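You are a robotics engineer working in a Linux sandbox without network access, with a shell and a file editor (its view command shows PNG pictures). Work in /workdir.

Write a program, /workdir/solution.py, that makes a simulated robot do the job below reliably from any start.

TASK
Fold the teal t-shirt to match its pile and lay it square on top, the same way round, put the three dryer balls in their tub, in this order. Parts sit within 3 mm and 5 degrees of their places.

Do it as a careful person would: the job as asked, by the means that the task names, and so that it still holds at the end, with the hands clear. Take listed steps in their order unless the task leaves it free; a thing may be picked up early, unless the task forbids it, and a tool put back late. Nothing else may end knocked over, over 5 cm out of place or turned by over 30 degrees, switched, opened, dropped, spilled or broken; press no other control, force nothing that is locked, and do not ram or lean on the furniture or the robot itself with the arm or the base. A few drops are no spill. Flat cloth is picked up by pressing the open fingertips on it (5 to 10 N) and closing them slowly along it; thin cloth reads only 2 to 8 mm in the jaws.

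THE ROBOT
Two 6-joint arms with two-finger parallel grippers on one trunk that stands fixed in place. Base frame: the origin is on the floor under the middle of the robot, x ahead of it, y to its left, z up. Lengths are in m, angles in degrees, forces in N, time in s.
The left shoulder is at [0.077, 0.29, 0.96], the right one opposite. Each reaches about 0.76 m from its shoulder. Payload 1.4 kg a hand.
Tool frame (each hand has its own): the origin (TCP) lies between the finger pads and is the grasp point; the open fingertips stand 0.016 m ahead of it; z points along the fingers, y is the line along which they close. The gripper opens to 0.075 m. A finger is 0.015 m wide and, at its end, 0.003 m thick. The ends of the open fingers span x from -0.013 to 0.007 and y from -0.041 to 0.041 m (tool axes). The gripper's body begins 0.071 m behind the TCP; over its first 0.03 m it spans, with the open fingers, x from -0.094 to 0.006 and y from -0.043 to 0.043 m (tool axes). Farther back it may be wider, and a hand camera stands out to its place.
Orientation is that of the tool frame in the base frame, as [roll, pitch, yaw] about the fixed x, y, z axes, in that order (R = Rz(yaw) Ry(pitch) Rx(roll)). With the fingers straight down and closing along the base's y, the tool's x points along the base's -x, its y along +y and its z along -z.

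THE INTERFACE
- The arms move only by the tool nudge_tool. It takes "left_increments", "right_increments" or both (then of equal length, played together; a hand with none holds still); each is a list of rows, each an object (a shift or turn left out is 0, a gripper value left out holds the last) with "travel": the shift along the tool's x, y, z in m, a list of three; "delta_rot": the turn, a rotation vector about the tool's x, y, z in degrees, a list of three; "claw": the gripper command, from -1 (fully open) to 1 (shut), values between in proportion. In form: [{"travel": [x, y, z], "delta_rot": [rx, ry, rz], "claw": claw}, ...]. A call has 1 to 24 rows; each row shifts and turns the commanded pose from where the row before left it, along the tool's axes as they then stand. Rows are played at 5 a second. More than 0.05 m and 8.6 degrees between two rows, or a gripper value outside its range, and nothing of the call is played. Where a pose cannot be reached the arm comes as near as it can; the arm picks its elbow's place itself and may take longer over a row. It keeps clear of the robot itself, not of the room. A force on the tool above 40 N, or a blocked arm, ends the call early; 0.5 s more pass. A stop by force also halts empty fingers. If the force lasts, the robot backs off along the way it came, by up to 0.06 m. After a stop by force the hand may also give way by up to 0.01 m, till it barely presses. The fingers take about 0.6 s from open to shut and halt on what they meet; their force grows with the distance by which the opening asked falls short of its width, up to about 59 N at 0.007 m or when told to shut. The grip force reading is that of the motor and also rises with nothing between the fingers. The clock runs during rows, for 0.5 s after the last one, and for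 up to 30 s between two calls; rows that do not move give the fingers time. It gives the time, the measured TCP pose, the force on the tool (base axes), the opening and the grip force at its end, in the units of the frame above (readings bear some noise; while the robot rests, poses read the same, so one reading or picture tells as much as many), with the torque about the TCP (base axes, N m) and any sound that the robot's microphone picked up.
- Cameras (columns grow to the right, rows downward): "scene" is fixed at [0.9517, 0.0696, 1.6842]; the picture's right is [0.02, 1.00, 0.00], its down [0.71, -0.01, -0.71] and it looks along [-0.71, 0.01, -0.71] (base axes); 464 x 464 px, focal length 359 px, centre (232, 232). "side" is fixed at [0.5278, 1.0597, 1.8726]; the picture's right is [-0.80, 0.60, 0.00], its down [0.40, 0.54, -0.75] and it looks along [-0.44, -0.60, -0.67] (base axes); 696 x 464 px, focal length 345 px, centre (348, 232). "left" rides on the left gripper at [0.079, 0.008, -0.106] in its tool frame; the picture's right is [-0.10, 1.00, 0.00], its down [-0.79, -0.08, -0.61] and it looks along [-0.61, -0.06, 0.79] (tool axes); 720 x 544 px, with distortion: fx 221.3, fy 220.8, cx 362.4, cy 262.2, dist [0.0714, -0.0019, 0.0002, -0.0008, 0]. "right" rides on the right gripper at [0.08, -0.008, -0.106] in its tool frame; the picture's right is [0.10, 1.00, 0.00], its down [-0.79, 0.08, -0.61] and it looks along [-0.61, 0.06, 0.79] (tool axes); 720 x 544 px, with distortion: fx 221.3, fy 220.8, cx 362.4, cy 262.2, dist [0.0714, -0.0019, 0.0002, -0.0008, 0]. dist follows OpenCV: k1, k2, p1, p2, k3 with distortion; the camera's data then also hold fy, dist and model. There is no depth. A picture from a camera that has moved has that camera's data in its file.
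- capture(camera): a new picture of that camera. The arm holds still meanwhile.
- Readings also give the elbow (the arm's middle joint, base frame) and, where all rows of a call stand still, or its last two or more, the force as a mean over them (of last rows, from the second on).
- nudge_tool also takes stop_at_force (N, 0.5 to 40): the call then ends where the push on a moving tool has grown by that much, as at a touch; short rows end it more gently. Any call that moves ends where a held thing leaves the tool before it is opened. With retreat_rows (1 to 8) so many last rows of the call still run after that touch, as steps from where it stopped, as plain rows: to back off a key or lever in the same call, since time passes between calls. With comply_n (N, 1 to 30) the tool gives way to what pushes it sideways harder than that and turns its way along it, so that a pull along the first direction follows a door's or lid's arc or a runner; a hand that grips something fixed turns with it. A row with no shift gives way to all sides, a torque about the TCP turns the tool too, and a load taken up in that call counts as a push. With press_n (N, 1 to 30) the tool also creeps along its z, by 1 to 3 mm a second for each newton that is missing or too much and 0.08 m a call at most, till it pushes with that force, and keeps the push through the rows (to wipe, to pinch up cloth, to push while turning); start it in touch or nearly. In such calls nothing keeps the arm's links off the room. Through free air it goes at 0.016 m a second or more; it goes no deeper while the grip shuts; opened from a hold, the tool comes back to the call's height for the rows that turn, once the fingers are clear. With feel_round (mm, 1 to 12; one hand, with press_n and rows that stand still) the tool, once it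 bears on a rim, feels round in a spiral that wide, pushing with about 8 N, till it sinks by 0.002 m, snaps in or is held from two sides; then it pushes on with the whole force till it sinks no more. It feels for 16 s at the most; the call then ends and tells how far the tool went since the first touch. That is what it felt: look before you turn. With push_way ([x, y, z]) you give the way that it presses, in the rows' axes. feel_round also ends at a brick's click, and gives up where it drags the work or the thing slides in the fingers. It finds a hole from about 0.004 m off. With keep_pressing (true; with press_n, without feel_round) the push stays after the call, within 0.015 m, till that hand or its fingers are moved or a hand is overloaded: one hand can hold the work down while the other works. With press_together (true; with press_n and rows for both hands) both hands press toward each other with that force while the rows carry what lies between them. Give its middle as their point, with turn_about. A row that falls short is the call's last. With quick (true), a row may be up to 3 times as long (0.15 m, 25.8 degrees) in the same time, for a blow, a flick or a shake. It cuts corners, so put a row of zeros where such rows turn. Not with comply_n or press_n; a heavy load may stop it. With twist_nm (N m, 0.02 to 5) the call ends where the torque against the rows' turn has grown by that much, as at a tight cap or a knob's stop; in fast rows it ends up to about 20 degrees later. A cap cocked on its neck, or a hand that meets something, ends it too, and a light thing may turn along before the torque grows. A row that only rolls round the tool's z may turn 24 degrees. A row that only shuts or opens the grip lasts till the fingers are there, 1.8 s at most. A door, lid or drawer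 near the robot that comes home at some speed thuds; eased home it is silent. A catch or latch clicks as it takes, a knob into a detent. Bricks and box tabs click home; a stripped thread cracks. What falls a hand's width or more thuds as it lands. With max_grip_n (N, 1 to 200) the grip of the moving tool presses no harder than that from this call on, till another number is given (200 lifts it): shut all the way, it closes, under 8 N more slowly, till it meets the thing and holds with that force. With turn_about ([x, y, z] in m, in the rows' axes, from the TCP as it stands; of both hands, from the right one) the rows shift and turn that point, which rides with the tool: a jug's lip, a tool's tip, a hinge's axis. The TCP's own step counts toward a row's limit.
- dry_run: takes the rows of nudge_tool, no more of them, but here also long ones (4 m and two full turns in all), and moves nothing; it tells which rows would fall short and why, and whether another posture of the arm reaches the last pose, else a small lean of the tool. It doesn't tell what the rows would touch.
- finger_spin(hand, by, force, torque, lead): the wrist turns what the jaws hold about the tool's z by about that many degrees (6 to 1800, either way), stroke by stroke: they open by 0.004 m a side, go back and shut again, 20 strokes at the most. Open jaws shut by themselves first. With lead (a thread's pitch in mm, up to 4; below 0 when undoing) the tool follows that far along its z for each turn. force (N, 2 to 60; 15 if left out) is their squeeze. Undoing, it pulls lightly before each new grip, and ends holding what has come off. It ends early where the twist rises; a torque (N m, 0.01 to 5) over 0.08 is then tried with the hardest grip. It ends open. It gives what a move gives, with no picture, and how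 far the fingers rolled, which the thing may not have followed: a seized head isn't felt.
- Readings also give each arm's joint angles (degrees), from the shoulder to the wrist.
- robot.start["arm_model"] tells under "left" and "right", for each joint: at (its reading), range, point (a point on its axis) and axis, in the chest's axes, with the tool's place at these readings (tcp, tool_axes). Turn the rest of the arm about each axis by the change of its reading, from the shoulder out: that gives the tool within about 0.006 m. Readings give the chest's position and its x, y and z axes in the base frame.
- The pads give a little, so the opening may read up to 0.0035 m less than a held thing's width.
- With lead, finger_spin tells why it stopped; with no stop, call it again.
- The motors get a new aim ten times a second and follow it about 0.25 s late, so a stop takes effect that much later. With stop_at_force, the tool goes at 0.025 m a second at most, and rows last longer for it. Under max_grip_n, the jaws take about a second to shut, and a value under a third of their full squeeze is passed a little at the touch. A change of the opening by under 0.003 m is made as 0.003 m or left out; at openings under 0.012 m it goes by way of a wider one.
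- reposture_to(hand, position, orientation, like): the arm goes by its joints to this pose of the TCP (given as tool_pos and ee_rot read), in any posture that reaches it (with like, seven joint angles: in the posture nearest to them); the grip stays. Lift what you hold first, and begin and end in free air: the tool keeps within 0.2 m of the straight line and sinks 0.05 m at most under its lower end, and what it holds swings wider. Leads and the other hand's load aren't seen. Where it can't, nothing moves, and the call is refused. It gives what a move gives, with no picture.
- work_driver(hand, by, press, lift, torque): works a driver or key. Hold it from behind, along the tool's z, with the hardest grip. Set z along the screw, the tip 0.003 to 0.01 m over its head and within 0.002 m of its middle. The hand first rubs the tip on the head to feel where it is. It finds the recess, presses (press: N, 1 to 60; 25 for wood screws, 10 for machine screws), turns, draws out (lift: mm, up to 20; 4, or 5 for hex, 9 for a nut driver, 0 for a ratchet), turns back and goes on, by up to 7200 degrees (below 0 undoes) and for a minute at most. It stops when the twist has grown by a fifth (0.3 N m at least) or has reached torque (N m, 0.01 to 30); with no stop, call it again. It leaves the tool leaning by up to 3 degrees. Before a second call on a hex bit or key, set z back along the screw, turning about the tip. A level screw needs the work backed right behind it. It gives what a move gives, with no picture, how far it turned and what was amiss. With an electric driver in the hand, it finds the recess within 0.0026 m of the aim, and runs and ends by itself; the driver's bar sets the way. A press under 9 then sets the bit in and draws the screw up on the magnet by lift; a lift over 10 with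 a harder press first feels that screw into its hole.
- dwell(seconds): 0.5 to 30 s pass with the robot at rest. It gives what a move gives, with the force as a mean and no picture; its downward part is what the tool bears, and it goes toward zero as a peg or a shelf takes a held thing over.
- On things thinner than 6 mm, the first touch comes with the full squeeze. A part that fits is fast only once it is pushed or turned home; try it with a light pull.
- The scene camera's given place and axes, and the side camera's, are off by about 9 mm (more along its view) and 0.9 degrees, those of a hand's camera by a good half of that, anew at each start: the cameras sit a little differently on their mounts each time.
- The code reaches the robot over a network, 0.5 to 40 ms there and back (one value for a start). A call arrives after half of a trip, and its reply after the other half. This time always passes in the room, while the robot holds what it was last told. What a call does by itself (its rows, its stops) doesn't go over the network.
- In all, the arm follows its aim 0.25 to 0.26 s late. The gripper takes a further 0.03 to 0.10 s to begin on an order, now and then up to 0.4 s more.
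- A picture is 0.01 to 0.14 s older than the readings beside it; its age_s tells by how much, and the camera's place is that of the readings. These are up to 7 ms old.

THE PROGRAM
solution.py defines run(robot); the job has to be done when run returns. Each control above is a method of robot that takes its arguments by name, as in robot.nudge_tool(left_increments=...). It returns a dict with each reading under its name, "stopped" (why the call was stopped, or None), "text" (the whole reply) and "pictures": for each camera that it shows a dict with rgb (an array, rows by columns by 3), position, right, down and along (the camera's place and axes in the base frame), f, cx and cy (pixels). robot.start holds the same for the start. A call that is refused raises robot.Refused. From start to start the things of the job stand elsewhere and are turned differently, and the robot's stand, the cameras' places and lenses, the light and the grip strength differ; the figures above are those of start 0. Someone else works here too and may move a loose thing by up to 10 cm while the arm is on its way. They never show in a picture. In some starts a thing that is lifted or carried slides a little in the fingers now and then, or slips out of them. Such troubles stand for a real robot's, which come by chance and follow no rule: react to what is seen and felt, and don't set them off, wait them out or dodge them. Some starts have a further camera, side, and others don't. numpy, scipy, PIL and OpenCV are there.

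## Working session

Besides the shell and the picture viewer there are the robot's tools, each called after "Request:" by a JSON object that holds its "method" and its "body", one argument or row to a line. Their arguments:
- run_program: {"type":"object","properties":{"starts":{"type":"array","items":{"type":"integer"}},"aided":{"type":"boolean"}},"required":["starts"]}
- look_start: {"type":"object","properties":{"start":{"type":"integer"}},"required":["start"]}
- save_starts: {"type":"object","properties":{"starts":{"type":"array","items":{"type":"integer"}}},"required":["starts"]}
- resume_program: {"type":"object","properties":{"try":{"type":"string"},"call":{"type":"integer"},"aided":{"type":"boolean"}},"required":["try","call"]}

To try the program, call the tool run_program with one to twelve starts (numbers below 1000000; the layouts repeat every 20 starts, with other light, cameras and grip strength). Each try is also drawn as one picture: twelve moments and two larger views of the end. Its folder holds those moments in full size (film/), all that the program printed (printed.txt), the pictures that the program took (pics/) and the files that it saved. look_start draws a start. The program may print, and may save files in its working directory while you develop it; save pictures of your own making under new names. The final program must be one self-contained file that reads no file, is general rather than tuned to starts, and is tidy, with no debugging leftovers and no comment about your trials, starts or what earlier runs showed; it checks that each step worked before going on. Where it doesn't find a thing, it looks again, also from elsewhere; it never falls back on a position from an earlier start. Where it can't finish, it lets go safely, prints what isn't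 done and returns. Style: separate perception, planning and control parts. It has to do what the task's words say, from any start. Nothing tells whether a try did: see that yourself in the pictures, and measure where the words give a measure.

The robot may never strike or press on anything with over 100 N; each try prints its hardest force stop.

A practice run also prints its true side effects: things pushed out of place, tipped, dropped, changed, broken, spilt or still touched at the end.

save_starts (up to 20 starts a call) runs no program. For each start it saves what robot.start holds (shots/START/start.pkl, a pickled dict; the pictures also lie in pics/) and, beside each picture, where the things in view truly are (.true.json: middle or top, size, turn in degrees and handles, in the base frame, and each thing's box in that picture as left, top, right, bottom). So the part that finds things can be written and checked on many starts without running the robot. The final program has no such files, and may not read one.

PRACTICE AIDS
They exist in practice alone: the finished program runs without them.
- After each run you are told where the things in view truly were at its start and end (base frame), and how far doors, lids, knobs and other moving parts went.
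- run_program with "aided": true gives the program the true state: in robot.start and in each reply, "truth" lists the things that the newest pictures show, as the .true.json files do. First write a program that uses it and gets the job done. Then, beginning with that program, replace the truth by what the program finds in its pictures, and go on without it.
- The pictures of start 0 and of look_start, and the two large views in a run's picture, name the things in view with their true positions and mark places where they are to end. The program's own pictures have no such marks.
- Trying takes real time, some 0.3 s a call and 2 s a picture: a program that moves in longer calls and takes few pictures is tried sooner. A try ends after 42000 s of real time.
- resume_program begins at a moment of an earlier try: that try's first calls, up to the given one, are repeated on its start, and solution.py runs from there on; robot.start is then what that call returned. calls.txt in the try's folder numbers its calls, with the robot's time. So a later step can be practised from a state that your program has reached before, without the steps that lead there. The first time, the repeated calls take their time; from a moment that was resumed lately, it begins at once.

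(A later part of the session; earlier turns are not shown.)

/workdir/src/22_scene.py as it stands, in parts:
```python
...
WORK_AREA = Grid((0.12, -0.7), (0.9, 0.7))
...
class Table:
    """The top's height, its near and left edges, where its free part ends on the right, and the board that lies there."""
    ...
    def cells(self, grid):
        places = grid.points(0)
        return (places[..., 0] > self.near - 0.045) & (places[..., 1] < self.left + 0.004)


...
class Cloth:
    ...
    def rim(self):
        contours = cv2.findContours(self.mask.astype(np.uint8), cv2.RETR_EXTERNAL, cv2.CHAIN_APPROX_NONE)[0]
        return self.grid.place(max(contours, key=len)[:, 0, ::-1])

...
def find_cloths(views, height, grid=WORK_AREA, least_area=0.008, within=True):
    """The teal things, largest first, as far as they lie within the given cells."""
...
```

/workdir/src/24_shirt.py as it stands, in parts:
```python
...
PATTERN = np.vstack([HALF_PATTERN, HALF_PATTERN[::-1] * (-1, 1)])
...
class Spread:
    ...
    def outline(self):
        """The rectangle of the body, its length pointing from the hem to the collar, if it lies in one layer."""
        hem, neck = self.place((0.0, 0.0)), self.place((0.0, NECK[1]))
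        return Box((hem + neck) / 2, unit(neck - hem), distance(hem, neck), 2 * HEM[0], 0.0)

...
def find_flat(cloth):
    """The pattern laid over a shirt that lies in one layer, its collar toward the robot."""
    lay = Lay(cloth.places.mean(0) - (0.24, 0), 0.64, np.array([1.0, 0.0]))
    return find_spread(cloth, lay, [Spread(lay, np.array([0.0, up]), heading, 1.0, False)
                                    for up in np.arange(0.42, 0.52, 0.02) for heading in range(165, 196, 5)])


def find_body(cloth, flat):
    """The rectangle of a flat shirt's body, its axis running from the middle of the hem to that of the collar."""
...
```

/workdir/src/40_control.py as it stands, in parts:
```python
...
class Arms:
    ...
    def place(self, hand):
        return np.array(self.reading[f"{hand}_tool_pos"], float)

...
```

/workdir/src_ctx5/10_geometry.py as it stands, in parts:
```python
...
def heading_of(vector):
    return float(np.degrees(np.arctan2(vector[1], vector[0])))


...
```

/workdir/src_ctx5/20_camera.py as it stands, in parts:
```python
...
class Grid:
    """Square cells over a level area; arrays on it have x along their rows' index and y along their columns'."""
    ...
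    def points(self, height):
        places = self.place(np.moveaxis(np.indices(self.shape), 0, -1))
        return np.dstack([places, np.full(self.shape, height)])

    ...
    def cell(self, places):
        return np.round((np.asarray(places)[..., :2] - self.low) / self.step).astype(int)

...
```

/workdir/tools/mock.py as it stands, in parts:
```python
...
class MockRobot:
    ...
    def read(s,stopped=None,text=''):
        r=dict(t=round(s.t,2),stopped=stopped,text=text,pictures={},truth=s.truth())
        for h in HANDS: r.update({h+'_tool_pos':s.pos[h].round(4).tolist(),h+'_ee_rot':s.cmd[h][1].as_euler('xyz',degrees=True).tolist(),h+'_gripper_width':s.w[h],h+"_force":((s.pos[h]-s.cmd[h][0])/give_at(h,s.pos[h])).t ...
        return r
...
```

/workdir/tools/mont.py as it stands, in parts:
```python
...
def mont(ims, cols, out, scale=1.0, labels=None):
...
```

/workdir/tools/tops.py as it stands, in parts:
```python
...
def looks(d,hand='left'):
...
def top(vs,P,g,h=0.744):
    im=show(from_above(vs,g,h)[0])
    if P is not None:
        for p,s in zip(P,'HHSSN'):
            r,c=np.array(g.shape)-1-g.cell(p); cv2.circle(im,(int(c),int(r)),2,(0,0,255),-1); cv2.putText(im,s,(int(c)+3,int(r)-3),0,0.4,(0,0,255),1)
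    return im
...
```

View /workdir/view/a.png

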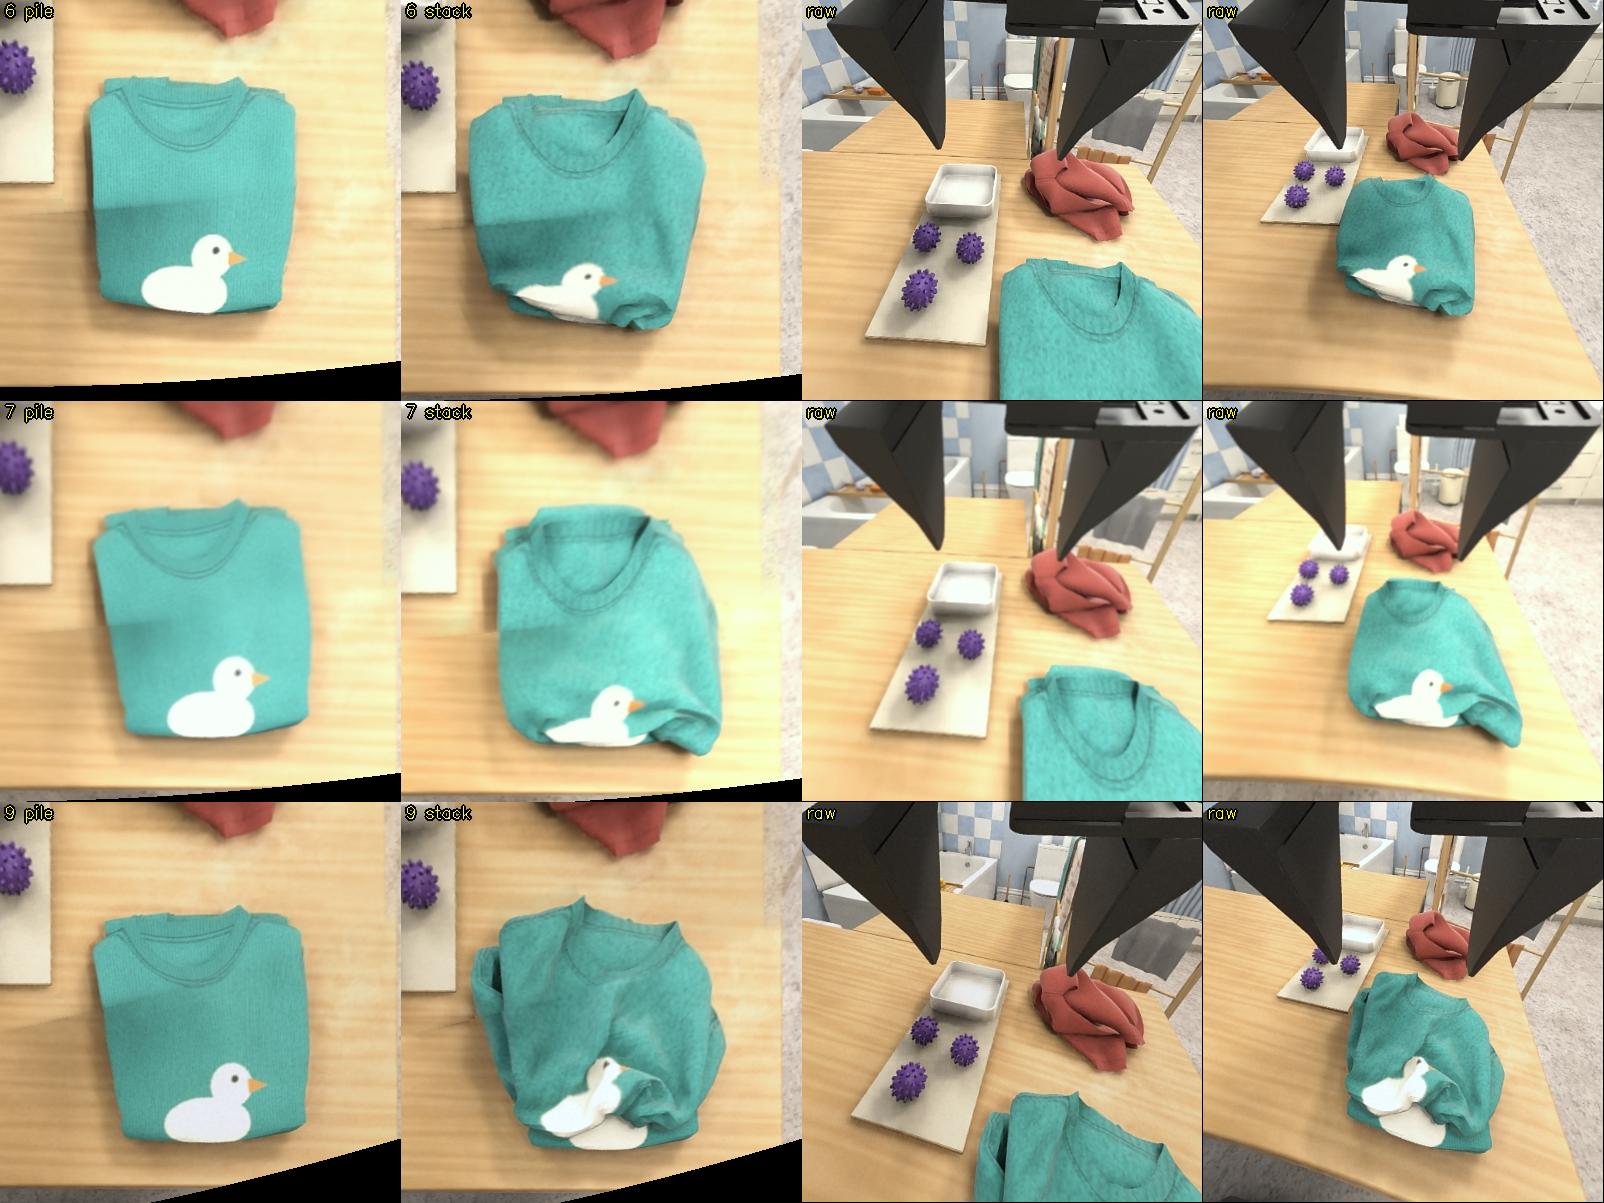

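```bash
cd /workdir; cat src/22_scene.py; cat src/10_geometry.py
```

```text
# ======================================================================================
# Perception: the table and the things on it
# ======================================================================================

WORK_AREA = Grid((0.12, -0.7), (0.9, 0.7))
BALL_RADIUS = 0.0245
BALL_HEIGHT, RIM_HEIGHT = 0.033, 0.049  # of the balls' middles and of the tub's rim, over the table


@dataclass
class Box:
    """A level rectangle: its middle, the way of its length, length, width and height above the floor."""
    middle: np.ndarray
    way: np.ndarray
    length: float
    width: float
    height: float

    def place(self, along, across):
        return self.middle + along * self.way + across * left_of(self.way)

    def local(self, places):
        return (np.asarray(places)[..., :2] - self.middle) @ np.column_stack([self.way, left_of(self.way)])

    def corners(self, margin=0.0):
        return np.array([self.place(a * (self.length / 2 + margin), b * (self.width / 2 + margin))
                         for a, b in ((-1, -1), (-1, 1), (1, 1), (1, -1))])

    def outside(self, places):
        """How far outside the rectangle places are; below 0 inside."""
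        return (np.abs(self.local(places)) - (self.length / 2, self.width / 2)).max(-1)


@dataclass
class Table:
    """The top's height, its near and left edges, where its free part ends on the right, and the board that lies there."""
    height: float
    near: float
    left: float
    right: float
    board: np.ndarray

    def cells(self, grid):
        places = grid.points(0)
        return (places[..., 0] > self.near - 0.045) & (places[..., 1] < self.left + 0.004)


@dataclass
class Cloth:
    """A teal thing from above: the cells that it covers, those of its white print, the cells in sight, and its height."""
    grid: Grid
    mask: np.ndarray
    printed: np.ndarray = None
    seen: np.ndarray = None
    height: float = 0.0

    @property
    def places(self):
        return places_of(self.grid, self.mask)

    @property
    def area(self):
        return self.mask.sum() * self.grid.step ** 2

    @property
    def rim(self):
        contours = cv2.findContours(self.mask.astype(np.uint8), cv2.RETR_EXTERNAL, cv2.CHAIN_APPROX_NONE)[0]
        return self.grid.place(max(contours, key=len)[:, 0, ::-1])

    @property
    def shows_print(self):
        return self.printed.sum() * self.grid.step ** 2 > 0.0002

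    def match(self, box):
        """The share of their joint area that both the cloth and the rectangle cover."""
        shape = self.grid.paint(box.corners())
        return (self.mask & shape).sum() / (self.mask | shape).sum()


def blobs(grid, mask, least_area):
    """The connected parts of a mask, largest first."""
    _, labels, stats, _ = cv2.connectedComponentsWithStats(mask.astype(np.uint8))
    order = 1 + np.argsort(-stats[1:, cv2.CC_STAT_AREA])
    return [labels == index for index in order if stats[index, cv2.CC_STAT_AREA] * grid.step ** 2 > least_area]


def morph(grid, mask, operation, radius):
    return cv2.morphologyEx(mask.astype(np.uint8), operation, grid.disc(radius)) > 0


def places_of(grid, mask):
    return grid.place(np.argwhere(mask))


def hull_of(grid, mask):
    return grid.paint(cv2.convexHull(places_of(grid, mask).astype(np.float32))[:, 0])


def from_above(views, grid, height):
    """The views blended into one picture of a level plane, the steepest counting most; and the cells in sight."""
    points = grid.points(height)
    total, weights = np.zeros(points.shape), np.zeros(grid.shape)
    for view in views:
        rgb, shown = view.sample(points)
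        steepness = (view.position[2] - height) / np.linalg.norm(points - view.position, axis=-1)
        weight = steepness ** 12 * np.minimum(ndimage.distance_transform_edt(shown) * grid.step, 0.03)
        total += rgb * weight[..., None]
        weights += weight
    return (total / np.maximum(weights, 1e-30)[..., None]).astype(np.uint8), weights > 0


def find_height(views, grid, heights, test):
    """The height at which the views agree best about what passes a colour test."""
    def discord(height):
        samples = [view.sample(grid.points(height)) for view in views]
        shown = np.sum([shown for _, shown in samples], axis=0)
        passed = np.sum([test(rgb) & shown for rgb, shown in samples], axis=0)
        return (passed * (shown - passed)).sum() / max((passed * (shown - 1)).sum(), 1) if (passed > 1).any() else 1.0

    return float(min(heights, key=discord))


def box_along(places, way, height, trim=0.015):
    """The rectangle that places fill, its length along way; small bumps on its sides are left out."""
    axes = np.column_stack([way, left_of(way)])
    low, high = np.quantile(places @ axes, [trim, 1 - trim], axis=0)
    return Box(axes @ (low + high) / 2, np.asarray(way, float), *((high - low) / (1 - 2 * trim)), height)


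def box_around(places, toward, height):
    """The smallest such rectangle whose length lies about along toward."""
    boxes = [box_along(places[::3], way_of(heading_of(toward) + turn), height) for turn in np.arange(-45.0, 45.0)]
    return min(boxes, key=lambda box: box.length * box.width)


def find_table_height(views):
    coarse = Grid((0.15, -0.7), (0.9, 0.7), 0.006)
    height = find_height(views, coarse, np.arange(0.6, 0.9, 0.02), is_wood)
    return find_height(views, coarse, height + np.arange(-0.02, 0.021, 0.004), is_wood)


def find_table(views, height):
    """The table's free part, which ends on the right at the board with the balls; None if it is not in sight."""
    grid = WORK_AREA
    rgb, seen = from_above(views, grid, height)
    bare = seen & (is_wood(rgb) | is_teal(rgb))
    parts = blobs(grid, morph(grid, morph(grid, bare, cv2.MORPH_CLOSE, 0.004), cv2.MORPH_OPEN, 0.006), 0.2)
    if not parts:
        return None
    top = parts[0]
    near = grid.low[0] + grid.step * np.quantile(top.argmax(0)[top.any(0)], 0.2)
    rows = top[grid.cell([near + 0.1, 0])[0]:grid.cell([near + 0.5, 0])[0]]
    left = grid.low[1] + grid.step * np.median(rows.shape[1] - 1 - rows[:, ::-1].argmax(1))
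    things = blobs(grid, morph(grid, seen & ~top, cv2.MORPH_OPEN, 0.02), 0.01)
    boards = [thing for thing in things if (thing & is_purple(rgb)).sum() * grid.step ** 2 > BALL_RADIUS ** 2]
    if not boards:
        return None
    board = places_of(grid, boards[0])
    return Table(height, near, left, float(np.quantile(board[:, 1], 0.99)), board.mean(0))


def find_cloths(views, height, grid=WORK_AREA, least_area=0.008, within=True):
    """The teal things, largest first, as far as they lie within the given cells."""
    rgb, seen = from_above(views, grid, height)
    seen = seen & within
    dyed = morph(grid, morph(grid, is_teal(rgb) & seen, cv2.MORPH_CLOSE, 0.002), cv2.MORPH_OPEN, 0.002)
    white = morph(grid, is_white(rgb) & seen, cv2.MORPH_OPEN, 0.004)
    patches = blobs(grid, white, 0.00015)
    printed = np.zeros(grid.shape, bool)
    for patch in patches:
        rim = morph(grid, patch, cv2.MORPH_DILATE, 0.008) & ~morph(grid, patch, cv2.MORPH_DILATE, 0.004) & seen
        if rim.any() and dyed[rim].mean() > 0.4 and patch.sum() * grid.step ** 2 < 0.012:
            printed |= patch
    joined = dyed | morph(grid, dyed | printed, cv2.MORPH_CLOSE, 0.006) & morph(grid, printed, cv2.MORPH_DILATE, 0.008)
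    return [Cloth(grid, ndimage.binary_fill_holes(part), printed & part, seen, height)
            for part in blobs(grid, joined, least_area)]


def find_pile(views, height):
    """The top of the pile, its length pointing from the printed fold to the collar; None if it is not in sight."""
    for cloth in find_cloths(views, height):
        if cloth.shows_print:
            box = box_around(cloth.places, cloth.places.mean(0) - places_of(cloth.grid, cloth.printed).mean(0), height)
            if cloth.match(box) > 0.88 and box.middle[1] < 0:
                return box
    return None


def find_tub(views, table):
    """The rim of the square white tub; None if it is not in sight. Its near side blends with the wall below it."""
    grid, height = WORK_AREA, table.height + RIM_HEIGHT
    rgb, seen = from_above(views, grid, height)
    rgb = cv2.GaussianBlur(rgb, (0, 0), 1.5)
    wood = blobs(grid, morph(grid, is_wood(rgb) & seen, cv2.MORPH_OPEN, 0.006), 0.02)
    if not wood:
        return None
    red, blue = chroma(rgb)
    white = seen & hull_of(grid, np.any(wood, axis=0)) & (red > -0.12) & (red < 0.3) & (blue > -0.095) & (rgb[..., 1] > 30)
    solid = morph(grid, ndimage.binary_fill_holes(white), cv2.MORPH_OPEN, 0.036)
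    for part in blobs(grid, solid, 0.008):
        places = places_of(grid, morph(grid, part, cv2.MORPH_DILATE, 0.008) & white)
        rim = box_along(places[places[:, 0] > places[:, 0].max() - 0.09], np.array([1.0, 0.0]), height)
        if 0.11 < rim.width < 0.17 and distance(rim.middle, table.board) < 0.25:
            return Box(rim.place((rim.length - rim.width) / 2, 0), rim.way, rim.width, rim.width, height)
    return None


def find_balls(views, height, grid=WORK_AREA):
    """Middles of the purple balls, taken to lie at this height."""
    rgb, seen = from_above(views, grid, height)
    depth = ndimage.distance_transform_edt(morph(grid, is_purple(rgb) & seen, cv2.MORPH_CLOSE, 0.004)) * grid.step
    depth = cv2.GaussianBlur(depth, (0, 0), 0.003 / grid.step)
    balls = []
    while depth.max() > 0.4 * BALL_RADIUS and len(balls) < 6:
        peak = grid.place(np.unravel_index(depth.argmax(), depth.shape))
        apart = np.linalg.norm(grid.points(height)[..., :2] - peak, axis=-1)
        core = depth * (apart < 0.6 * BALL_RADIUS) > 0.7 * depth.max()
        balls.append(at(places_of(grid, core).mean(0), height))
        depth[apart < 1.5 * BALL_RADIUS] = 0
    return balls
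"""Fold the teal t-shirt, lay it on its pile, then put the three dryer balls in their tub."""
from contextlib import suppress
from dataclasses import dataclass, replace

import cv2
import numpy as np
from scipy import ndimage
from scipy.optimize import least_squares
from scipy.spatial.transform import Rotation, Slerp

HANDS = ("left", "right")
OTHER = {"left": "right", "right": "left"}
AHEAD = np.array([1.0, 0.0])


class Trouble(Exception):
    """A step did not come off."""


class OutOfReach(Trouble):
    """A hand cannot get at what it is to take."""


# ======================================================================================
# Geometry
# ======================================================================================

def unit(vector):
    vector = np.asarray(vector, float)
    return vector / max(np.linalg.norm(vector), 1e-9)


def distance(a, b):
    return float(np.linalg.norm(np.subtract(a, b)))


def heading_of(vector):
    return float(np.degrees(np.arctan2(vector[1], vector[0])))


def way_of(heading):
    return np.array([np.cos(np.radians(heading)), np.sin(np.radians(heading))])


def left_of(way):
    return np.array([-way[1], way[0]])


def wrap(angle, period=360.0):
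    return (angle + period / 2) % period - period / 2


def at(place, height):
    return np.array([place[0], place[1], height], float)


def attitude(heading=0.0, lean=0.0, roll=0.0):
    """Fingers down, leant out toward the heading, then rolled. Unrolled jaws close across the heading."""
    angles = np.stack(np.broadcast_arrays(heading, np.negative(lean), roll), -1)
    return Rotation.from_euler("ZYZ", angles, degrees=True) * Rotation.from_euler("y", 180, degrees=True)
```

```bash
cd /workdir; cat src/30_motion.py src/40_control.py; sed -n 1,204p src/20_camera.py
```

```text
# ======================================================================================
# Planning: what the arms can reach, and the rows that take them there
# ======================================================================================

SHOULDER = {"left": np.array([0.06, 0.3, 0.96]), "right": np.array([0.06, -0.3, 0.96])}
UPPER_ARM, FOREARM, WRIST_LINK = 0.264, 0.252, 0.074
WRIST_IN_TOOL = np.array([-0.0434, 0.0, -0.1666])
CHEST_FRONT, CHEST_TOP = 0.125, 0.97
ROW_TIME = 0.2
# Spheres (x, y, z, radius in the tool frame) that enclose the camera, the gripper's body and the wrist.
HAND_SPHERES = np.array([[0.079, 0, -0.110, 0.026], [-0.066, 0.02, -0.092, 0.030], [-0.066, -0.02, -0.092, 0.030],
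                         [-0.020, 0.02, -0.092, 0.030], [-0.020, -0.02, -0.092, 0.030],
                         [-0.043, 0, -0.160, 0.042], [-0.043, 0, -0.230, 0.042]])


def bearing(hand, place):
    place = np.asarray(place)
    return np.degrees(np.arctan2(place[..., 1] - SHOULDER[hand][1], place[..., 0] - SHOULDER[hand][0]))


def reach_margin(hand, places, axes):
    """Room, in about degrees, that the joints have left at these tool poses; below 0 out of reach."""
    wrist = places + axes @ WRIST_IN_TOOL - SHOULDER[hand]
    radius = np.hypot(wrist[..., 0], wrist[..., 1])
    out = np.stack([wrist[..., 0] / radius, wrist[..., 1] / radius, np.zeros_like(radius)], -1)
    side = np.cross([0, 0, 1.0], out)
    fingers = axes[..., 2]
    swing = np.arcsin(np.clip((fingers * side).sum(-1), -1, 1))
    pitch = np.arctan2((fingers * out).sum(-1), fingers[..., 2]) % (2 * np.pi)
    forward = radius - 0.02 - WRIST_LINK * np.sin(pitch)
    upward = wrist[..., 2] - WRIST_LINK * np.cos(pitch)
    span = np.hypot(forward, upward)
    elbow = np.arccos(np.clip((span ** 2 - UPPER_ARM ** 2 - FOREARM ** 2) / (2 * UPPER_ARM * FOREARM), -1, 1))
    shoulder = np.arctan2(forward, upward) - np.arctan2(FOREARM * np.sin(elbow), UPPER_ARM + FOREARM * np.cos(elbow))
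    link = out * np.sin(pitch)[..., None] + np.array([0, 0, 1.0]) * np.cos(pitch)[..., None]
    unrolled = np.cross(side, link)
    roll = np.arctan2((axes[..., 0] * np.cross(fingers, unrolled)).sum(-1), (axes[..., 0] * unrolled).sum(-1))
    joints = np.degrees([1.53 - abs(pitch - shoulder - elbow - 0.24), 1.53 - abs(swing), 2.05 - abs(roll),
                         shoulder + 1.5, 2.05 - shoulder, 2.75 - elbow])
    return np.minimum(joints.min(0) - 1.0, (UPPER_ARM + FOREARM - 0.006 - span) * 500)


def hand_spheres(places, axes):
    """Centres of the hand's spheres, shaped (..., sphere, 3)."""
    return np.asarray(places)[..., None, :] + np.swapaxes(axes @ HAND_SPHERES[:, :3].T, -1, -2)


def hand_body(place, turn):
    """The hand as an obstacle: spheres (x, y, z, radius)."""
    return list(np.column_stack([hand_spheres(place, turn.as_matrix()), HAND_SPHERES[:, 3]]))


def gap_between_hands(poses):
    """The least gap between the two hands at each of their poses (places, attitudes)."""
    left, right = (hand_spheres(places, turns.as_matrix()) for places, turns in (poses[hand] for hand in HANDS))
    apart = np.linalg.norm(left[..., :, None, :] - right[..., None, :, :], axis=-1)
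    return (apart - HAND_SPHERES[:, 3, None] - HAND_SPHERES[:, 3]).min((-1, -2))


def room_for(places, axes, floor, obstacles):
    """The least gap between the hand's body and the floor, the robot's chest or the obstacles (spheres)."""
    centres, radii = hand_spheres(places, axes), HAND_SPHERES[:, 3]
    gaps = [centres[..., 2] - floor + 0.005, np.maximum(centres[..., 0] - CHEST_FRONT, centres[..., 2] - CHEST_TOP)]
    gaps += [np.linalg.norm(centres - sphere[:3], axis=-1) - sphere[3] for sphere in obstacles]
    return (np.min(gaps, axis=0) - radii).min(-1)


def lean_into_reach(hand, places, wishes):
    """The wished attitudes along a path, each leant out from the shoulder by as little as its reach needs."""
    leans = np.arange(0.0, 131.0, 2.0)
    pivots = -np.stack([-np.sin(np.radians(bearing(hand, places))), np.cos(np.radians(bearing(hand, places))),
                        np.zeros(len(places))], -1)
    turns = Rotation.from_rotvec((pivots[:, None] * leans[:, None]).reshape(-1, 3), degrees=True).as_matrix()
    axes = turns.reshape(len(places), -1, 3, 3) @ wishes.as_matrix()[:, None]
    reachable = reach_margin(hand, places[:, None], axes) > 1.0
    if not reachable.any(1).all():
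        raise Trouble(f"the {hand} hand cannot reach {places[~reachable.any(1)][0].round(2)}")
    return Rotation.from_rotvec(pivots * leans[reachable.argmax(1), None], degrees=True) * wishes


def plan_rows(starts, paths, speeds):
    """Poses, one a row, along paths that the hands go together.

    starts: hand -> (place, attitude, wished attitude); paths: hand -> [(place, wished attitude)];
    speeds: m/s for each leg."""
    shares = np.linspace(0, 1, 13)[1:]
    quick = max(speeds) > 0.24
    steps = np.repeat(speeds, len(shares)) * ROW_TIME
    tracks, durations = {}, np.full(len(steps), 1e-4)
    for hand, path in paths.items():
        place, turn, wish = starts[hand]
        corners = np.array([place] + [point for point, _ in path])
        stations = (np.arange(len(path))[:, None] + shares).ravel()
        places = np.column_stack([np.interp(stations, range(len(corners)), column) for column in corners.T])
        wishes = Slerp(range(len(corners)), Rotation.concatenate([wish] + [w for _, w in path]))(stations)
        turns = Rotation.concatenate([turn, lean_into_reach(hand, places, wishes)])
        places = np.vstack([place, places])
        turned = np.degrees((turns[:-1].inv() * turns[1:]).magnitude())
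        durations = np.max([durations, np.linalg.norm(np.diff(places, axis=0), axis=1) / steps,
                            turned / (20.0 if quick else 8.2)], axis=0)
        tracks[hand] = places, turns
    legs = durations.reshape(len(speeds), -1)
    clock = np.r_[0, np.cumsum(legs * (np.ceil(legs.sum(1) - 0.02).clip(1) / legs.sum(1))[:, None])]
    ticks = np.minimum(np.arange(1, round(clock[-1]) + 1), clock[-1])
    return {hand: (np.column_stack([np.interp(ticks, clock, column) for column in places.T]), Slerp(clock, turns)(ticks))
            for hand, (places, turns) in tracks.items()}, quick


def rows_through(start, places, turns):
    """The steps, in the tool's own axes, from the pose start through these poses."""
    before = Rotation.concatenate([start[1], turns])[:-1].inv()
    travels = before.apply(np.diff(np.vstack([start[0], places]), axis=0))
    return [{"travel": travel.tolist(), "delta_rot": turn.tolist()}
            for travel, turn in zip(travels, (before * turns).as_rotvec(degrees=True))]


def fingertip_offset(axes):
    """From the TCP to the middle of the fingertips' lowest edge."""
    lowest = -0.003 - 0.009 * np.clip(axes[..., 2, 0] / 0.2, -1, 1)
    return axes[..., 0] * lowest[..., None] + axes[..., 2] * 0.016


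ATTITUDES = attitude(*[grid.ravel() for grid in np.meshgrid(
    np.arange(-180, 180, 7.5), np.r_[0:46:3, 50:81:6], np.arange(-180, 180, 30.0))])


def rank_attitudes(hand, tip, floor, obstacles, jaws=None, like=None, tilt=1.0, most_lean=80.0, above=0.07):
    """Attitudes for working with the fingertips at tip, and a little above it: a few different ones, the best first.

    The hand stays clear of the floor and of the obstacles (spheres). Its jaws close about along the heading jaws
    and stand no more than tilt degrees off level; like is an attitude to stay near."""
    turns = ATTITUDES[np.abs(ATTITUDES.as_matrix()[:, 2, 1]) < np.sin(np.radians(tilt)) + 1e-6]
    axes = turns.as_matrix()
    places = tip - fingertip_offset(axes)
    margin = np.minimum(reach_margin(hand, places - [0, 0, 0.012], axes), reach_margin(hand, places + [0, 0, above], axes))
    clearance = room_for(places, axes, floor, obstacles)
    lean, slant = np.degrees(np.arccos(np.clip(-axes[:, 2, 2], -1, 1))), np.degrees(np.arcsin(np.abs(axes[:, 2, 1]).clip(0, 1)))
    roll = wrap(np.degrees(np.arctan2(-axes[:, 1, 0], -axes[:, 0, 0])) - bearing(hand, tip))
    cost = (lean / 25) ** 2 + (slant / 25) ** 2 + (roll / 110) ** 4 + 3 / (1 + margin.clip(0))
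    cost += 3 * (1 - clearance / 0.035).clip(0) ** 2
    if jaws is not None:
        cost += (wrap(np.degrees(np.arctan2(axes[:, 1, 1], axes[:, 0, 1])) - jaws, 180) / 25) ** 2
    if like is not None:
        cost += (np.degrees((turns * like.inv()).magnitude()) / 20) ** 2
    cost[(margin < 1.5) | (clearance < 0.012) | (lean > most_lean + 0.5)] = np.inf
    ranked = []
    while np.isfinite(cost.min()) and len(ranked) < 8:
        ranked.append(turns[cost.argmin()])
        cost[np.degrees((turns * ranked[-1].inv()).magnitude()) < 12] = np.inf
    return ranked


# ======================================================================================
# Control: the arms and their fingers
# ======================================================================================

FULL_OPENING = 0.075
MOST_ROWS = 24


def claw_for(opening):
    return float(np.clip(1 - 2 * opening / FULL_OPENING, -1, 1))


class Arms:
    """Moves the hands to places in the base frame, keeping track of the poses they were last told."""

    def __init__(self, robot):
        self.robot = robot
        self.reading = robot.start
        self.aim, self.wish = {}, {}
        self.settled = True
        self.aim_where_they_are(HANDS)

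    def place(self, hand):
        return np.array(self.reading[f"{hand}_tool_pos"], float)

    def turn(self, hand):
        return Rotation.from_euler("xyz", self.reading[f"{hand}_ee_rot"], degrees=True)

    def tip(self, hand):
        return self.place(hand) + fingertip_offset(self.turn(hand).as_matrix())

    def heading(self, hand):
        return heading_of(self.turn(hand).apply([0, 1, 0])) - 90

    def opening(self, hand):
        return self.reading[f"{hand}_gripper_width"]

    def push(self, hand):
        """The upward force on a hand, its joints' friction included."""
        return self.reading[f"{hand}_force"][2]

    def lag(self, hand):
        """How far the hand stands off the place it was told."""
        return self.place(hand) - self.aim[hand][0]

    def aim_where_they_are(self, hands):
        for hand in hands:
            self.aim[hand], self.wish[hand] = (self.place(hand), self.turn(hand)), self.turn(hand)

    def plan(self, paths, speed):
        """Poses, one a row, for paths of places or of (place, attitude); a place alone keeps the attitude."""
        full = {}
        for hand, path in paths.items():
            full[hand], wish = [], self.wish[hand]
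            for point in path:
                place, wish = point if isinstance(point, tuple) else (point, wish)
                full[hand].append((np.array(place, float), wish))
        legs = len(next(iter(full.values())))
        poses, quick = plan_rows({hand: (*self.aim[hand], self.wish[hand]) for hand in paths}, full,
                                 np.broadcast_to(speed, legs))
        if gap_between_hands({**self.aim, **poses}).min() < min(0.003, gap_between_hands(self.aim) - 0.003):
            raise Trouble("the hands would meet")
        return poses, {hand: path[-1][1] for hand, path in full.items()}, quick

    def can_go(self, paths):
        try:
            poses, rows = self.plan(paths, 0.3)[0], {}
            for hand, (places, turns) in poses.items():
                some = np.unique(np.linspace(0, len(places) - 1, MOST_ROWS).round().astype(int))
                rows[f"{hand}_increments"] = rows_through(self.aim[hand], places[some], turns[some])
            return "fall short" not in self.robot.dry_run(**rows)["text"]
        except (Trouble, self.robot.Refused):
            return False

    def move(self, paths, speed=0.5, opening=None, rest=0):
        poses, wishes, quick = self.plan(paths, speed)
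        rows = {hand: rows_through(self.aim[hand], *poses[hand]) for hand in poses}
        count = len(next(iter(rows.values())))
        for hand in rows:
            if opening is not None:
                rows[hand][0]["claw"] = claw_for(opening)
            rows[hand] += [{"travel": [0.0, 0.0, 0.0]}] * rest
        for first in range(0, count + rest, MOST_ROWS):
            self.send({hand: rows[hand][first:first + MOST_ROWS] for hand in rows}, **({"quick": True} if quick else {}))
            last = min(first + MOST_ROWS, count) - 1
            for hand, (places, turns) in poses.items():
                self.aim[hand] = places[last], turns[last]
        self.wish.update(wishes)

    def rise(self, hands, height):
        """Lift hands straight up; if the planner finds no way, as far as they will go."""
        try:
            self.move({hand: [self.aim[hand][0] + (0, 0, min(0.03, height / 2)), self.aim[hand][0] + (0, 0, height)]
                       for hand in hands}, (0.15, 0.45))
        except Trouble:
            for hand in hands:
                back = 0.15 * unit(SHOULDER[hand] - self.place(hand)) * (1, 1, 0)
                with suppress(Trouble):
                    self.send({hand: [{"travel": self.aim[hand][1].inv().apply((back + (0, 0, 1)) * height / 5).tolist()}] * 5})
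                self.aim_where_they_are([hand])

    def swing_to(self, hand, place, turn, opening):
        """Take an empty hand to a pose in free air; by its joints if it cannot go straight."""
        try:
            self.move({hand: [(place, turn)]}, 0.7, opening)
        except Trouble:
            self.call(self.robot.reposture_to, [hand], hand=hand, position=[float(value) for value in place],
                      orientation=turn.as_euler("xyz", degrees=True).tolist(), like=self.robot.start[f"{hand}_joint angles"])
            self.aim[hand], self.wish[hand] = (np.array(place, float), turn), turn
            self.grip([hand], opening)

    def grip(self, hands, opening, **options):
        self.send({hand: [{"claw": claw_for(opening)}] for hand in hands}, **options)

    def settle(self):
        if not self.settled:
            self.reading, self.settled = self.robot.dwell(seconds=0.5), True

    def send(self, rows, **options):
        self.call(self.robot.nudge_tool, rows, **{f"{hand}_increments": rows[hand] for hand in rows}, **options)

    def call(self, control, hands, **arguments):
        try:
            self.reading, self.settled = control(**arguments), False
        except self.robot.Refused as refusal:
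            raise Trouble(f"a move was refused: {refusal}") from refusal
        if self.reading["stopped"] or "out of reach" in self.reading["text"]:
            self.aim_where_they_are(hands)
            raise Trouble(self.reading["stopped"] or "a hand fell short of its aim")


# ======================================================================================
# Perception: the hand cameras and the view from above
# ======================================================================================

WOOD_RED, WOOD_BLUE = 0.19, -0.33


class View:
    """A hand camera's picture, and the camera's pose."""

    def __init__(self, picture, tcp, turn, opening):
        self.rgb = balanced(np.asarray(picture["rgb"]))
        self.lens = np.array([[picture["f"], 0, picture["cx"]], [0, picture.get("fy", picture["f"]), picture["cy"]], [0, 0, 1]])
        self.dist = np.array(picture.get("dist", np.zeros(5)), float)
        self.axes = np.array([picture["right"], picture["down"], picture["along"]], float)
        self.position = np.array(picture["position"], float)
        self.tcp, self.turn, self.opening = tcp, turn, opening

    def pixels(self, points):
        local = (np.asarray(points, float) - self.position) @ self.axes.T
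        flat = local[..., :2] / np.maximum(local[..., 2:], 1e-3)
        square = np.minimum((flat ** 2).sum(-1, keepdims=True), 9.0)
        return flat * (1 + self.dist[0] * square + self.dist[1] * square ** 2) * self.lens.diagonal()[:2] + self.lens[:2, 2]

    def rays(self, pixels):
        flat = cv2.undistortPointsIter(np.asarray(pixels, float).reshape(-1, 1, 2), self.lens, self.dist, None, None,
                                       (cv2.TERM_CRITERIA_COUNT, 25, 0)).reshape(-1, 2)
        rays = np.column_stack([flat, np.ones(len(flat))]) @ self.axes
        return rays / np.linalg.norm(rays, axis=1, keepdims=True)

    def fingertips(self, shift=0.0):
        tips = np.array([[0.005, side * (self.opening / 2 + 0.0015), 0.014] for side in (-1, 1)])
        return self.pixels(self.tcp + self.turn.apply(tips - shift))

    def hand_mask(self):
        """The part of the picture that the camera's own hand covers."""
        mask = np.zeros(self.rgb.shape[:2], np.uint8)
        width = 80 + 1000 * self.opening
        for tip, side in zip(self.fingertips(), (-1, 1)):
            finger = np.array([(-7, -5), (7, -7), (width, 115), (width, 320), (-24, 320), (-22, 110)]) * (side, 1)
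            cv2.fillPoly(mask, [np.round(tip + finger).astype(np.int32)], 1)
        mask[340:, 225:535] = 1
        return mask > 0

    def sample(self, points):
        """Colours at a grid of points, and which of them this view really shows."""
        pixels = (self.pixels(points) - 0.5).astype(np.float32)
        return (cv2.remap(self.rgb, pixels, None, cv2.INTER_LINEAR, borderMode=cv2.BORDER_REPLICATE),
                cv2.remap((~self.hand_mask()).astype(np.uint8), pixels, None, cv2.INTER_NEAREST) > 0)

    def correct(self, mount_error, tilt):
        """Shift the camera on its mount, and turn the whole hand about its fingers."""
        self.position = self.tcp + tilt.apply(self.position + self.turn.apply(mount_error) - self.tcp)
        self.axes, self.turn = tilt.apply(self.axes), tilt * self.turn


def find_mount_error(views):
    """How far the camera sits off its given place on the hand, from where the open fingertips show."""
    view = views[0]
    brightest = np.max([v.rgb.max(-1) for v in views], axis=0).astype(float)
    found = []
    for column, row in view.fingertips().astype(int):
        window = brightest[row - 22:row + 23, column - 22:column + 23]
        finger = np.argwhere(window < (window.min() + np.median(window[:6])) / 2)
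        top = finger[:, 0].min()
        found.append([column - 21.5 + finger[finger[:, 0] <= top + 1, 1].mean(), row - 22 + top])

    def misfit(shift):
        return np.r_[(view.fingertips(shift) - found).ravel(), shift / 0.004]

    shift = least_squares(misfit, np.zeros(3), x_scale=0.001).x
    return shift if np.linalg.norm(shift) < 0.016 else np.zeros(3)


def find_tilt(view, guess, doubt):
    """The turn that makes the straight edges in the picture upright, or level and square to the robot."""
    segments = cv2.createLineSegmentDetector().detect(cv2.cvtColor(view.rgb, cv2.COLOR_RGB2GRAY))[0]
    if segments is None:
        return guess
    segments = segments.reshape(-1, 2, 2) + 0.5
    lengths = np.linalg.norm(segments[:, 0] - segments[:, 1], axis=1)
    columns, rows = np.clip(segments.mean(1), 0, np.array(view.rgb.shape[1::-1]) - 1).astype(int).T
    keep = (lengths > 14) & ~view.hand_mask()[rows, columns]
    if keep.sum() < 10:
        return guess
    segments, lengths = segments[keep], lengths[keep]
    normals = np.cross(view.rays(segments[:, 0]), view.rays(segments[:, 1]))
    normals /= np.linalg.norm(normals, axis=1, keepdims=True)
    offsets = np.stack(np.meshgrid(*[np.radians(np.linspace(-doubt, doubt, 13))] * 3), -1).reshape(-1, 3)
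    trials = Rotation.from_rotvec(offsets) * guess
    misses = np.abs(trials.as_matrix() @ normals.T).min(1)
    tilt = trials[(np.exp(-0.5 * (misses / 0.02) ** 2) @ lengths).argmax()]
    noise = 0.004 + 0.18 / lengths
    stiffness = (3 / np.radians(doubt)) ** 2
    for width in (3, 2, 1.5, 1, 1, 1, 1):
        turned = tilt.apply(normals)
        along = np.eye(3)[np.abs(turned).argmin(1)]
        miss, slope = (turned * along).sum(1), np.cross(turned, along)
        weighted = slope.T / noise ** 2 / (1 + (miss / (width * noise)) ** 2) ** 2
        pull = weighted @ miss + stiffness * (tilt * guess.inv()).as_rotvec()
        tilt = Rotation.from_rotvec(-np.linalg.solve(weighted @ slope + stiffness * np.eye(3), pull)) * tilt
    return tilt


def chroma(rgb):
    """How much redder, and how much bluer, than green each pixel is, as logarithms."""
    logs = np.log(rgb.astype(np.float32) + 8)
    return logs[..., 0] - logs[..., 1], logs[..., 2] - logs[..., 1]


def balanced(rgb):
    """The picture with its red and blue scaled so that the wooden top has the same tint under any colour cast."""
    few = rgb[::4, ::4]
    red, blue = chroma(few)
    wood = (red > 0) & (red < 0.4) & (blue < -0.18) & (blue > -0.6) & (few[..., 1] > 90) & (few[..., 0] < 248)
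    if wood.mean() < 0.02:
        return np.ascontiguousarray(rgb)
    gains = np.exp([WOOD_RED - np.median(red[wood]), 0, WOOD_BLUE - np.median(blue[wood])])
    return np.clip(rgb * gains, 0, 255).astype(np.uint8)


def is_teal(rgb):
    red, blue = chroma(rgb)
    return (red < -0.17) & (blue > -0.35) & (blue < 0.12) & (rgb[..., 1] > 30)


def is_wood(rgb):
    red, blue = chroma(rgb)
    return (red > -0.1) & (red < 0.4) & (blue < WOOD_BLUE + 0.1) & (blue > -0.6) & (rgb[..., 1] > 70)


def is_purple(rgb):
    red, blue = chroma(rgb)
    return (blue > 0.22) & (red > 0.05)


def is_white(rgb):
    red, blue = chroma(rgb)
    return (np.abs(red) < 0.17) & (np.abs(blue) < 0.16) & (rgb[..., 1] > 110)


class Grid:
    """Square cells over a level area; arrays on it have x along their rows' index and y along their columns'."""

    def __init__(self, low, high, step=0.002):
        self.low, self.step = np.array(low, float), step
        self.shape = tuple(np.round((np.array(high) - self.low) / step).astype(int) + 1)

    def points(self, height):
        places = self.place(np.moveaxis(np.indices(self.shape), 0, -1))
        return np.dstack([places, np.full(self.shape, height)])

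    def place(self, cells):
        return self.low + np.asarray(cells) * self.step

    def cell(self, places):
        return np.round((np.asarray(places)[..., :2] - self.low) / self.step).astype(int)

    def value(self, array, places):
        cells = np.clip(self.cell(places), 0, np.array(self.shape) - 1)
        return array[cells[..., 0], cells[..., 1]]

    def disc(self, radius):
        return cv2.getStructuringElement(cv2.MORPH_ELLIPSE, (2 * round(radius / self.step) + 1,) * 2)

    def paint(self, corners):
        mask = np.zeros(self.shape, np.uint8)
        cv2.fillPoly(mask, [np.round((np.asarray(corners) - self.low)[:, ::-1] / self.step * 8).astype(np.int32)], 1, shift=3)
        return mask > 0


class Eyes:
    """Takes pictures with the hand cameras and puts their poses right, since the wrists' readings are degrees off."""

    def __init__(self, robot, arms):
        self.robot, self.arms = robot, arms
        self.mount_error = {hand: np.zeros(3) for hand in HANDS}
        self.usual_tilt = {}

    def shoot(self, hand):
        self.arms.settle()
        picture = self.robot.capture(camera=hand)["pictures"][hand]
        return View(picture, self.arms.place(hand), self.arms.turn(hand), self.arms.opening(hand))

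    def calibrate(self, hand, views):
        self.mount_error[hand] = find_mount_error(views)
        tilts = []
        for view in views:
            tilt = find_tilt(view, Rotation.identity(), 8.0)
            tilts.append(self.arm_swing(hand, view).inv().apply(tilt.as_rotvec()))
            view.correct(self.mount_error[hand], tilt)
        self.usual_tilt[hand] = np.median(tilts, axis=0)

    def look(self, hand):
        view = self.shoot(hand)
        guess = Rotation.from_rotvec(self.arm_swing(hand, view).apply(self.usual_tilt[hand]))
        view.correct(self.mount_error[hand], find_tilt(view, guess, 4.0))
        return view

    @staticmethod
    def arm_swing(hand, view):
        return Rotation.from_euler("z", bearing(hand, view.tcp + view.turn.apply(WRIST_IN_TOOL)), degrees=True)
```

```bash
cd /workdir; cat > /tmp/v2.py <<'E'
__name__='x'
exec(open('/workdir/tools/tops.py').read())
ims=[];L=[]
g=Grid((0.14,-0.06),(0.74,0.56),0.002)
for n in (0,1,2,4,8,9):
    d=f'runs/010_start{n}'
    a,b,P=[x for x in looks(d) if 'measure' in x[0].stack][-1]
    t=Table(0.74,0.22,0.592,-0.056,np.array([.62,-.14]))
    c=find_cloths([a,b],0.744,within=t.cells(WORK_AREA)&(WORK_AREA.points(0)[...,1]>-0.2))[0]
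    f=find_flat(c); body=find_body(c,f)
    print(n,heading_of(f.outline().way),heading_of(body.way),body.middle,f.outline().middle,body.length,(P[0]+P[1])/2,(P[2]+P[3])/2,P[4])
    im=top([a,b],P,g)
    def px(p): r,cc=np.array(g.shape)-1-g.cell(p); return int(cc),int(r)
    for p in c.rim[::2]: cv2.circle(im,px(p),0,(255,0,0),-1)
    cv2.polylines(im,[np.array([px(p) for p in f.place(PATTERN)])],True,(0,255,255),1)
    cv2.line(im,px(body.place(-.25,0)),px(body.place(.25,0)),(0,0,255),1)
    ims.append(im);L.append(str(n))
mont(ims,3,'view/a.png',1.8,L)
E
python /tmp/v2.py
```

```text
0 180.0 -172.476361743468 [0.452 0.241] [0.443 0.252] 0.4655486722869044 [0.65  0.252 0.753] [0.327 0.252 0.752] [0.225 0.233 0.742]
1 -178.00000000000003 -173.16260175854717 [0.446 0.234] [0.439 0.24 ] 0.47219208359386156 [0.645 0.259 0.758] [0.29  0.254 0.757] [0.211 0.227 0.743]
2 179.20844842045392 -177.34069045268774 [0.481 0.253] [0.477 0.26 ] 0.4481620967102754 [0.667 0.26  0.76 ] [0.356 0.26  0.748] [0.258 0.256 0.742]
4 -174.94975483932768 -168.3779220309011 [0.457 0.216] [0.444 0.223] 0.4767681227688738 [0.644 0.254 0.757] [0.302 0.211 0.757] [0.227 0.21  0.742]
8 180.0 -175.27885421817794 [0.472 0.252] [0.465 0.255] 0.4443536675003202 [0.647 0.26  0.767] [0.35  0.253 0.752] [0.249 0.249 0.742]
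9 -177.90584118540337 -179.1937266699834 [0.458 0.266] [0.458 0.268] 0.45796607469679323 [0.657 0.258 0.759] [0.32  0.243 0.75 ] [0.226 0.261 0.742]
```

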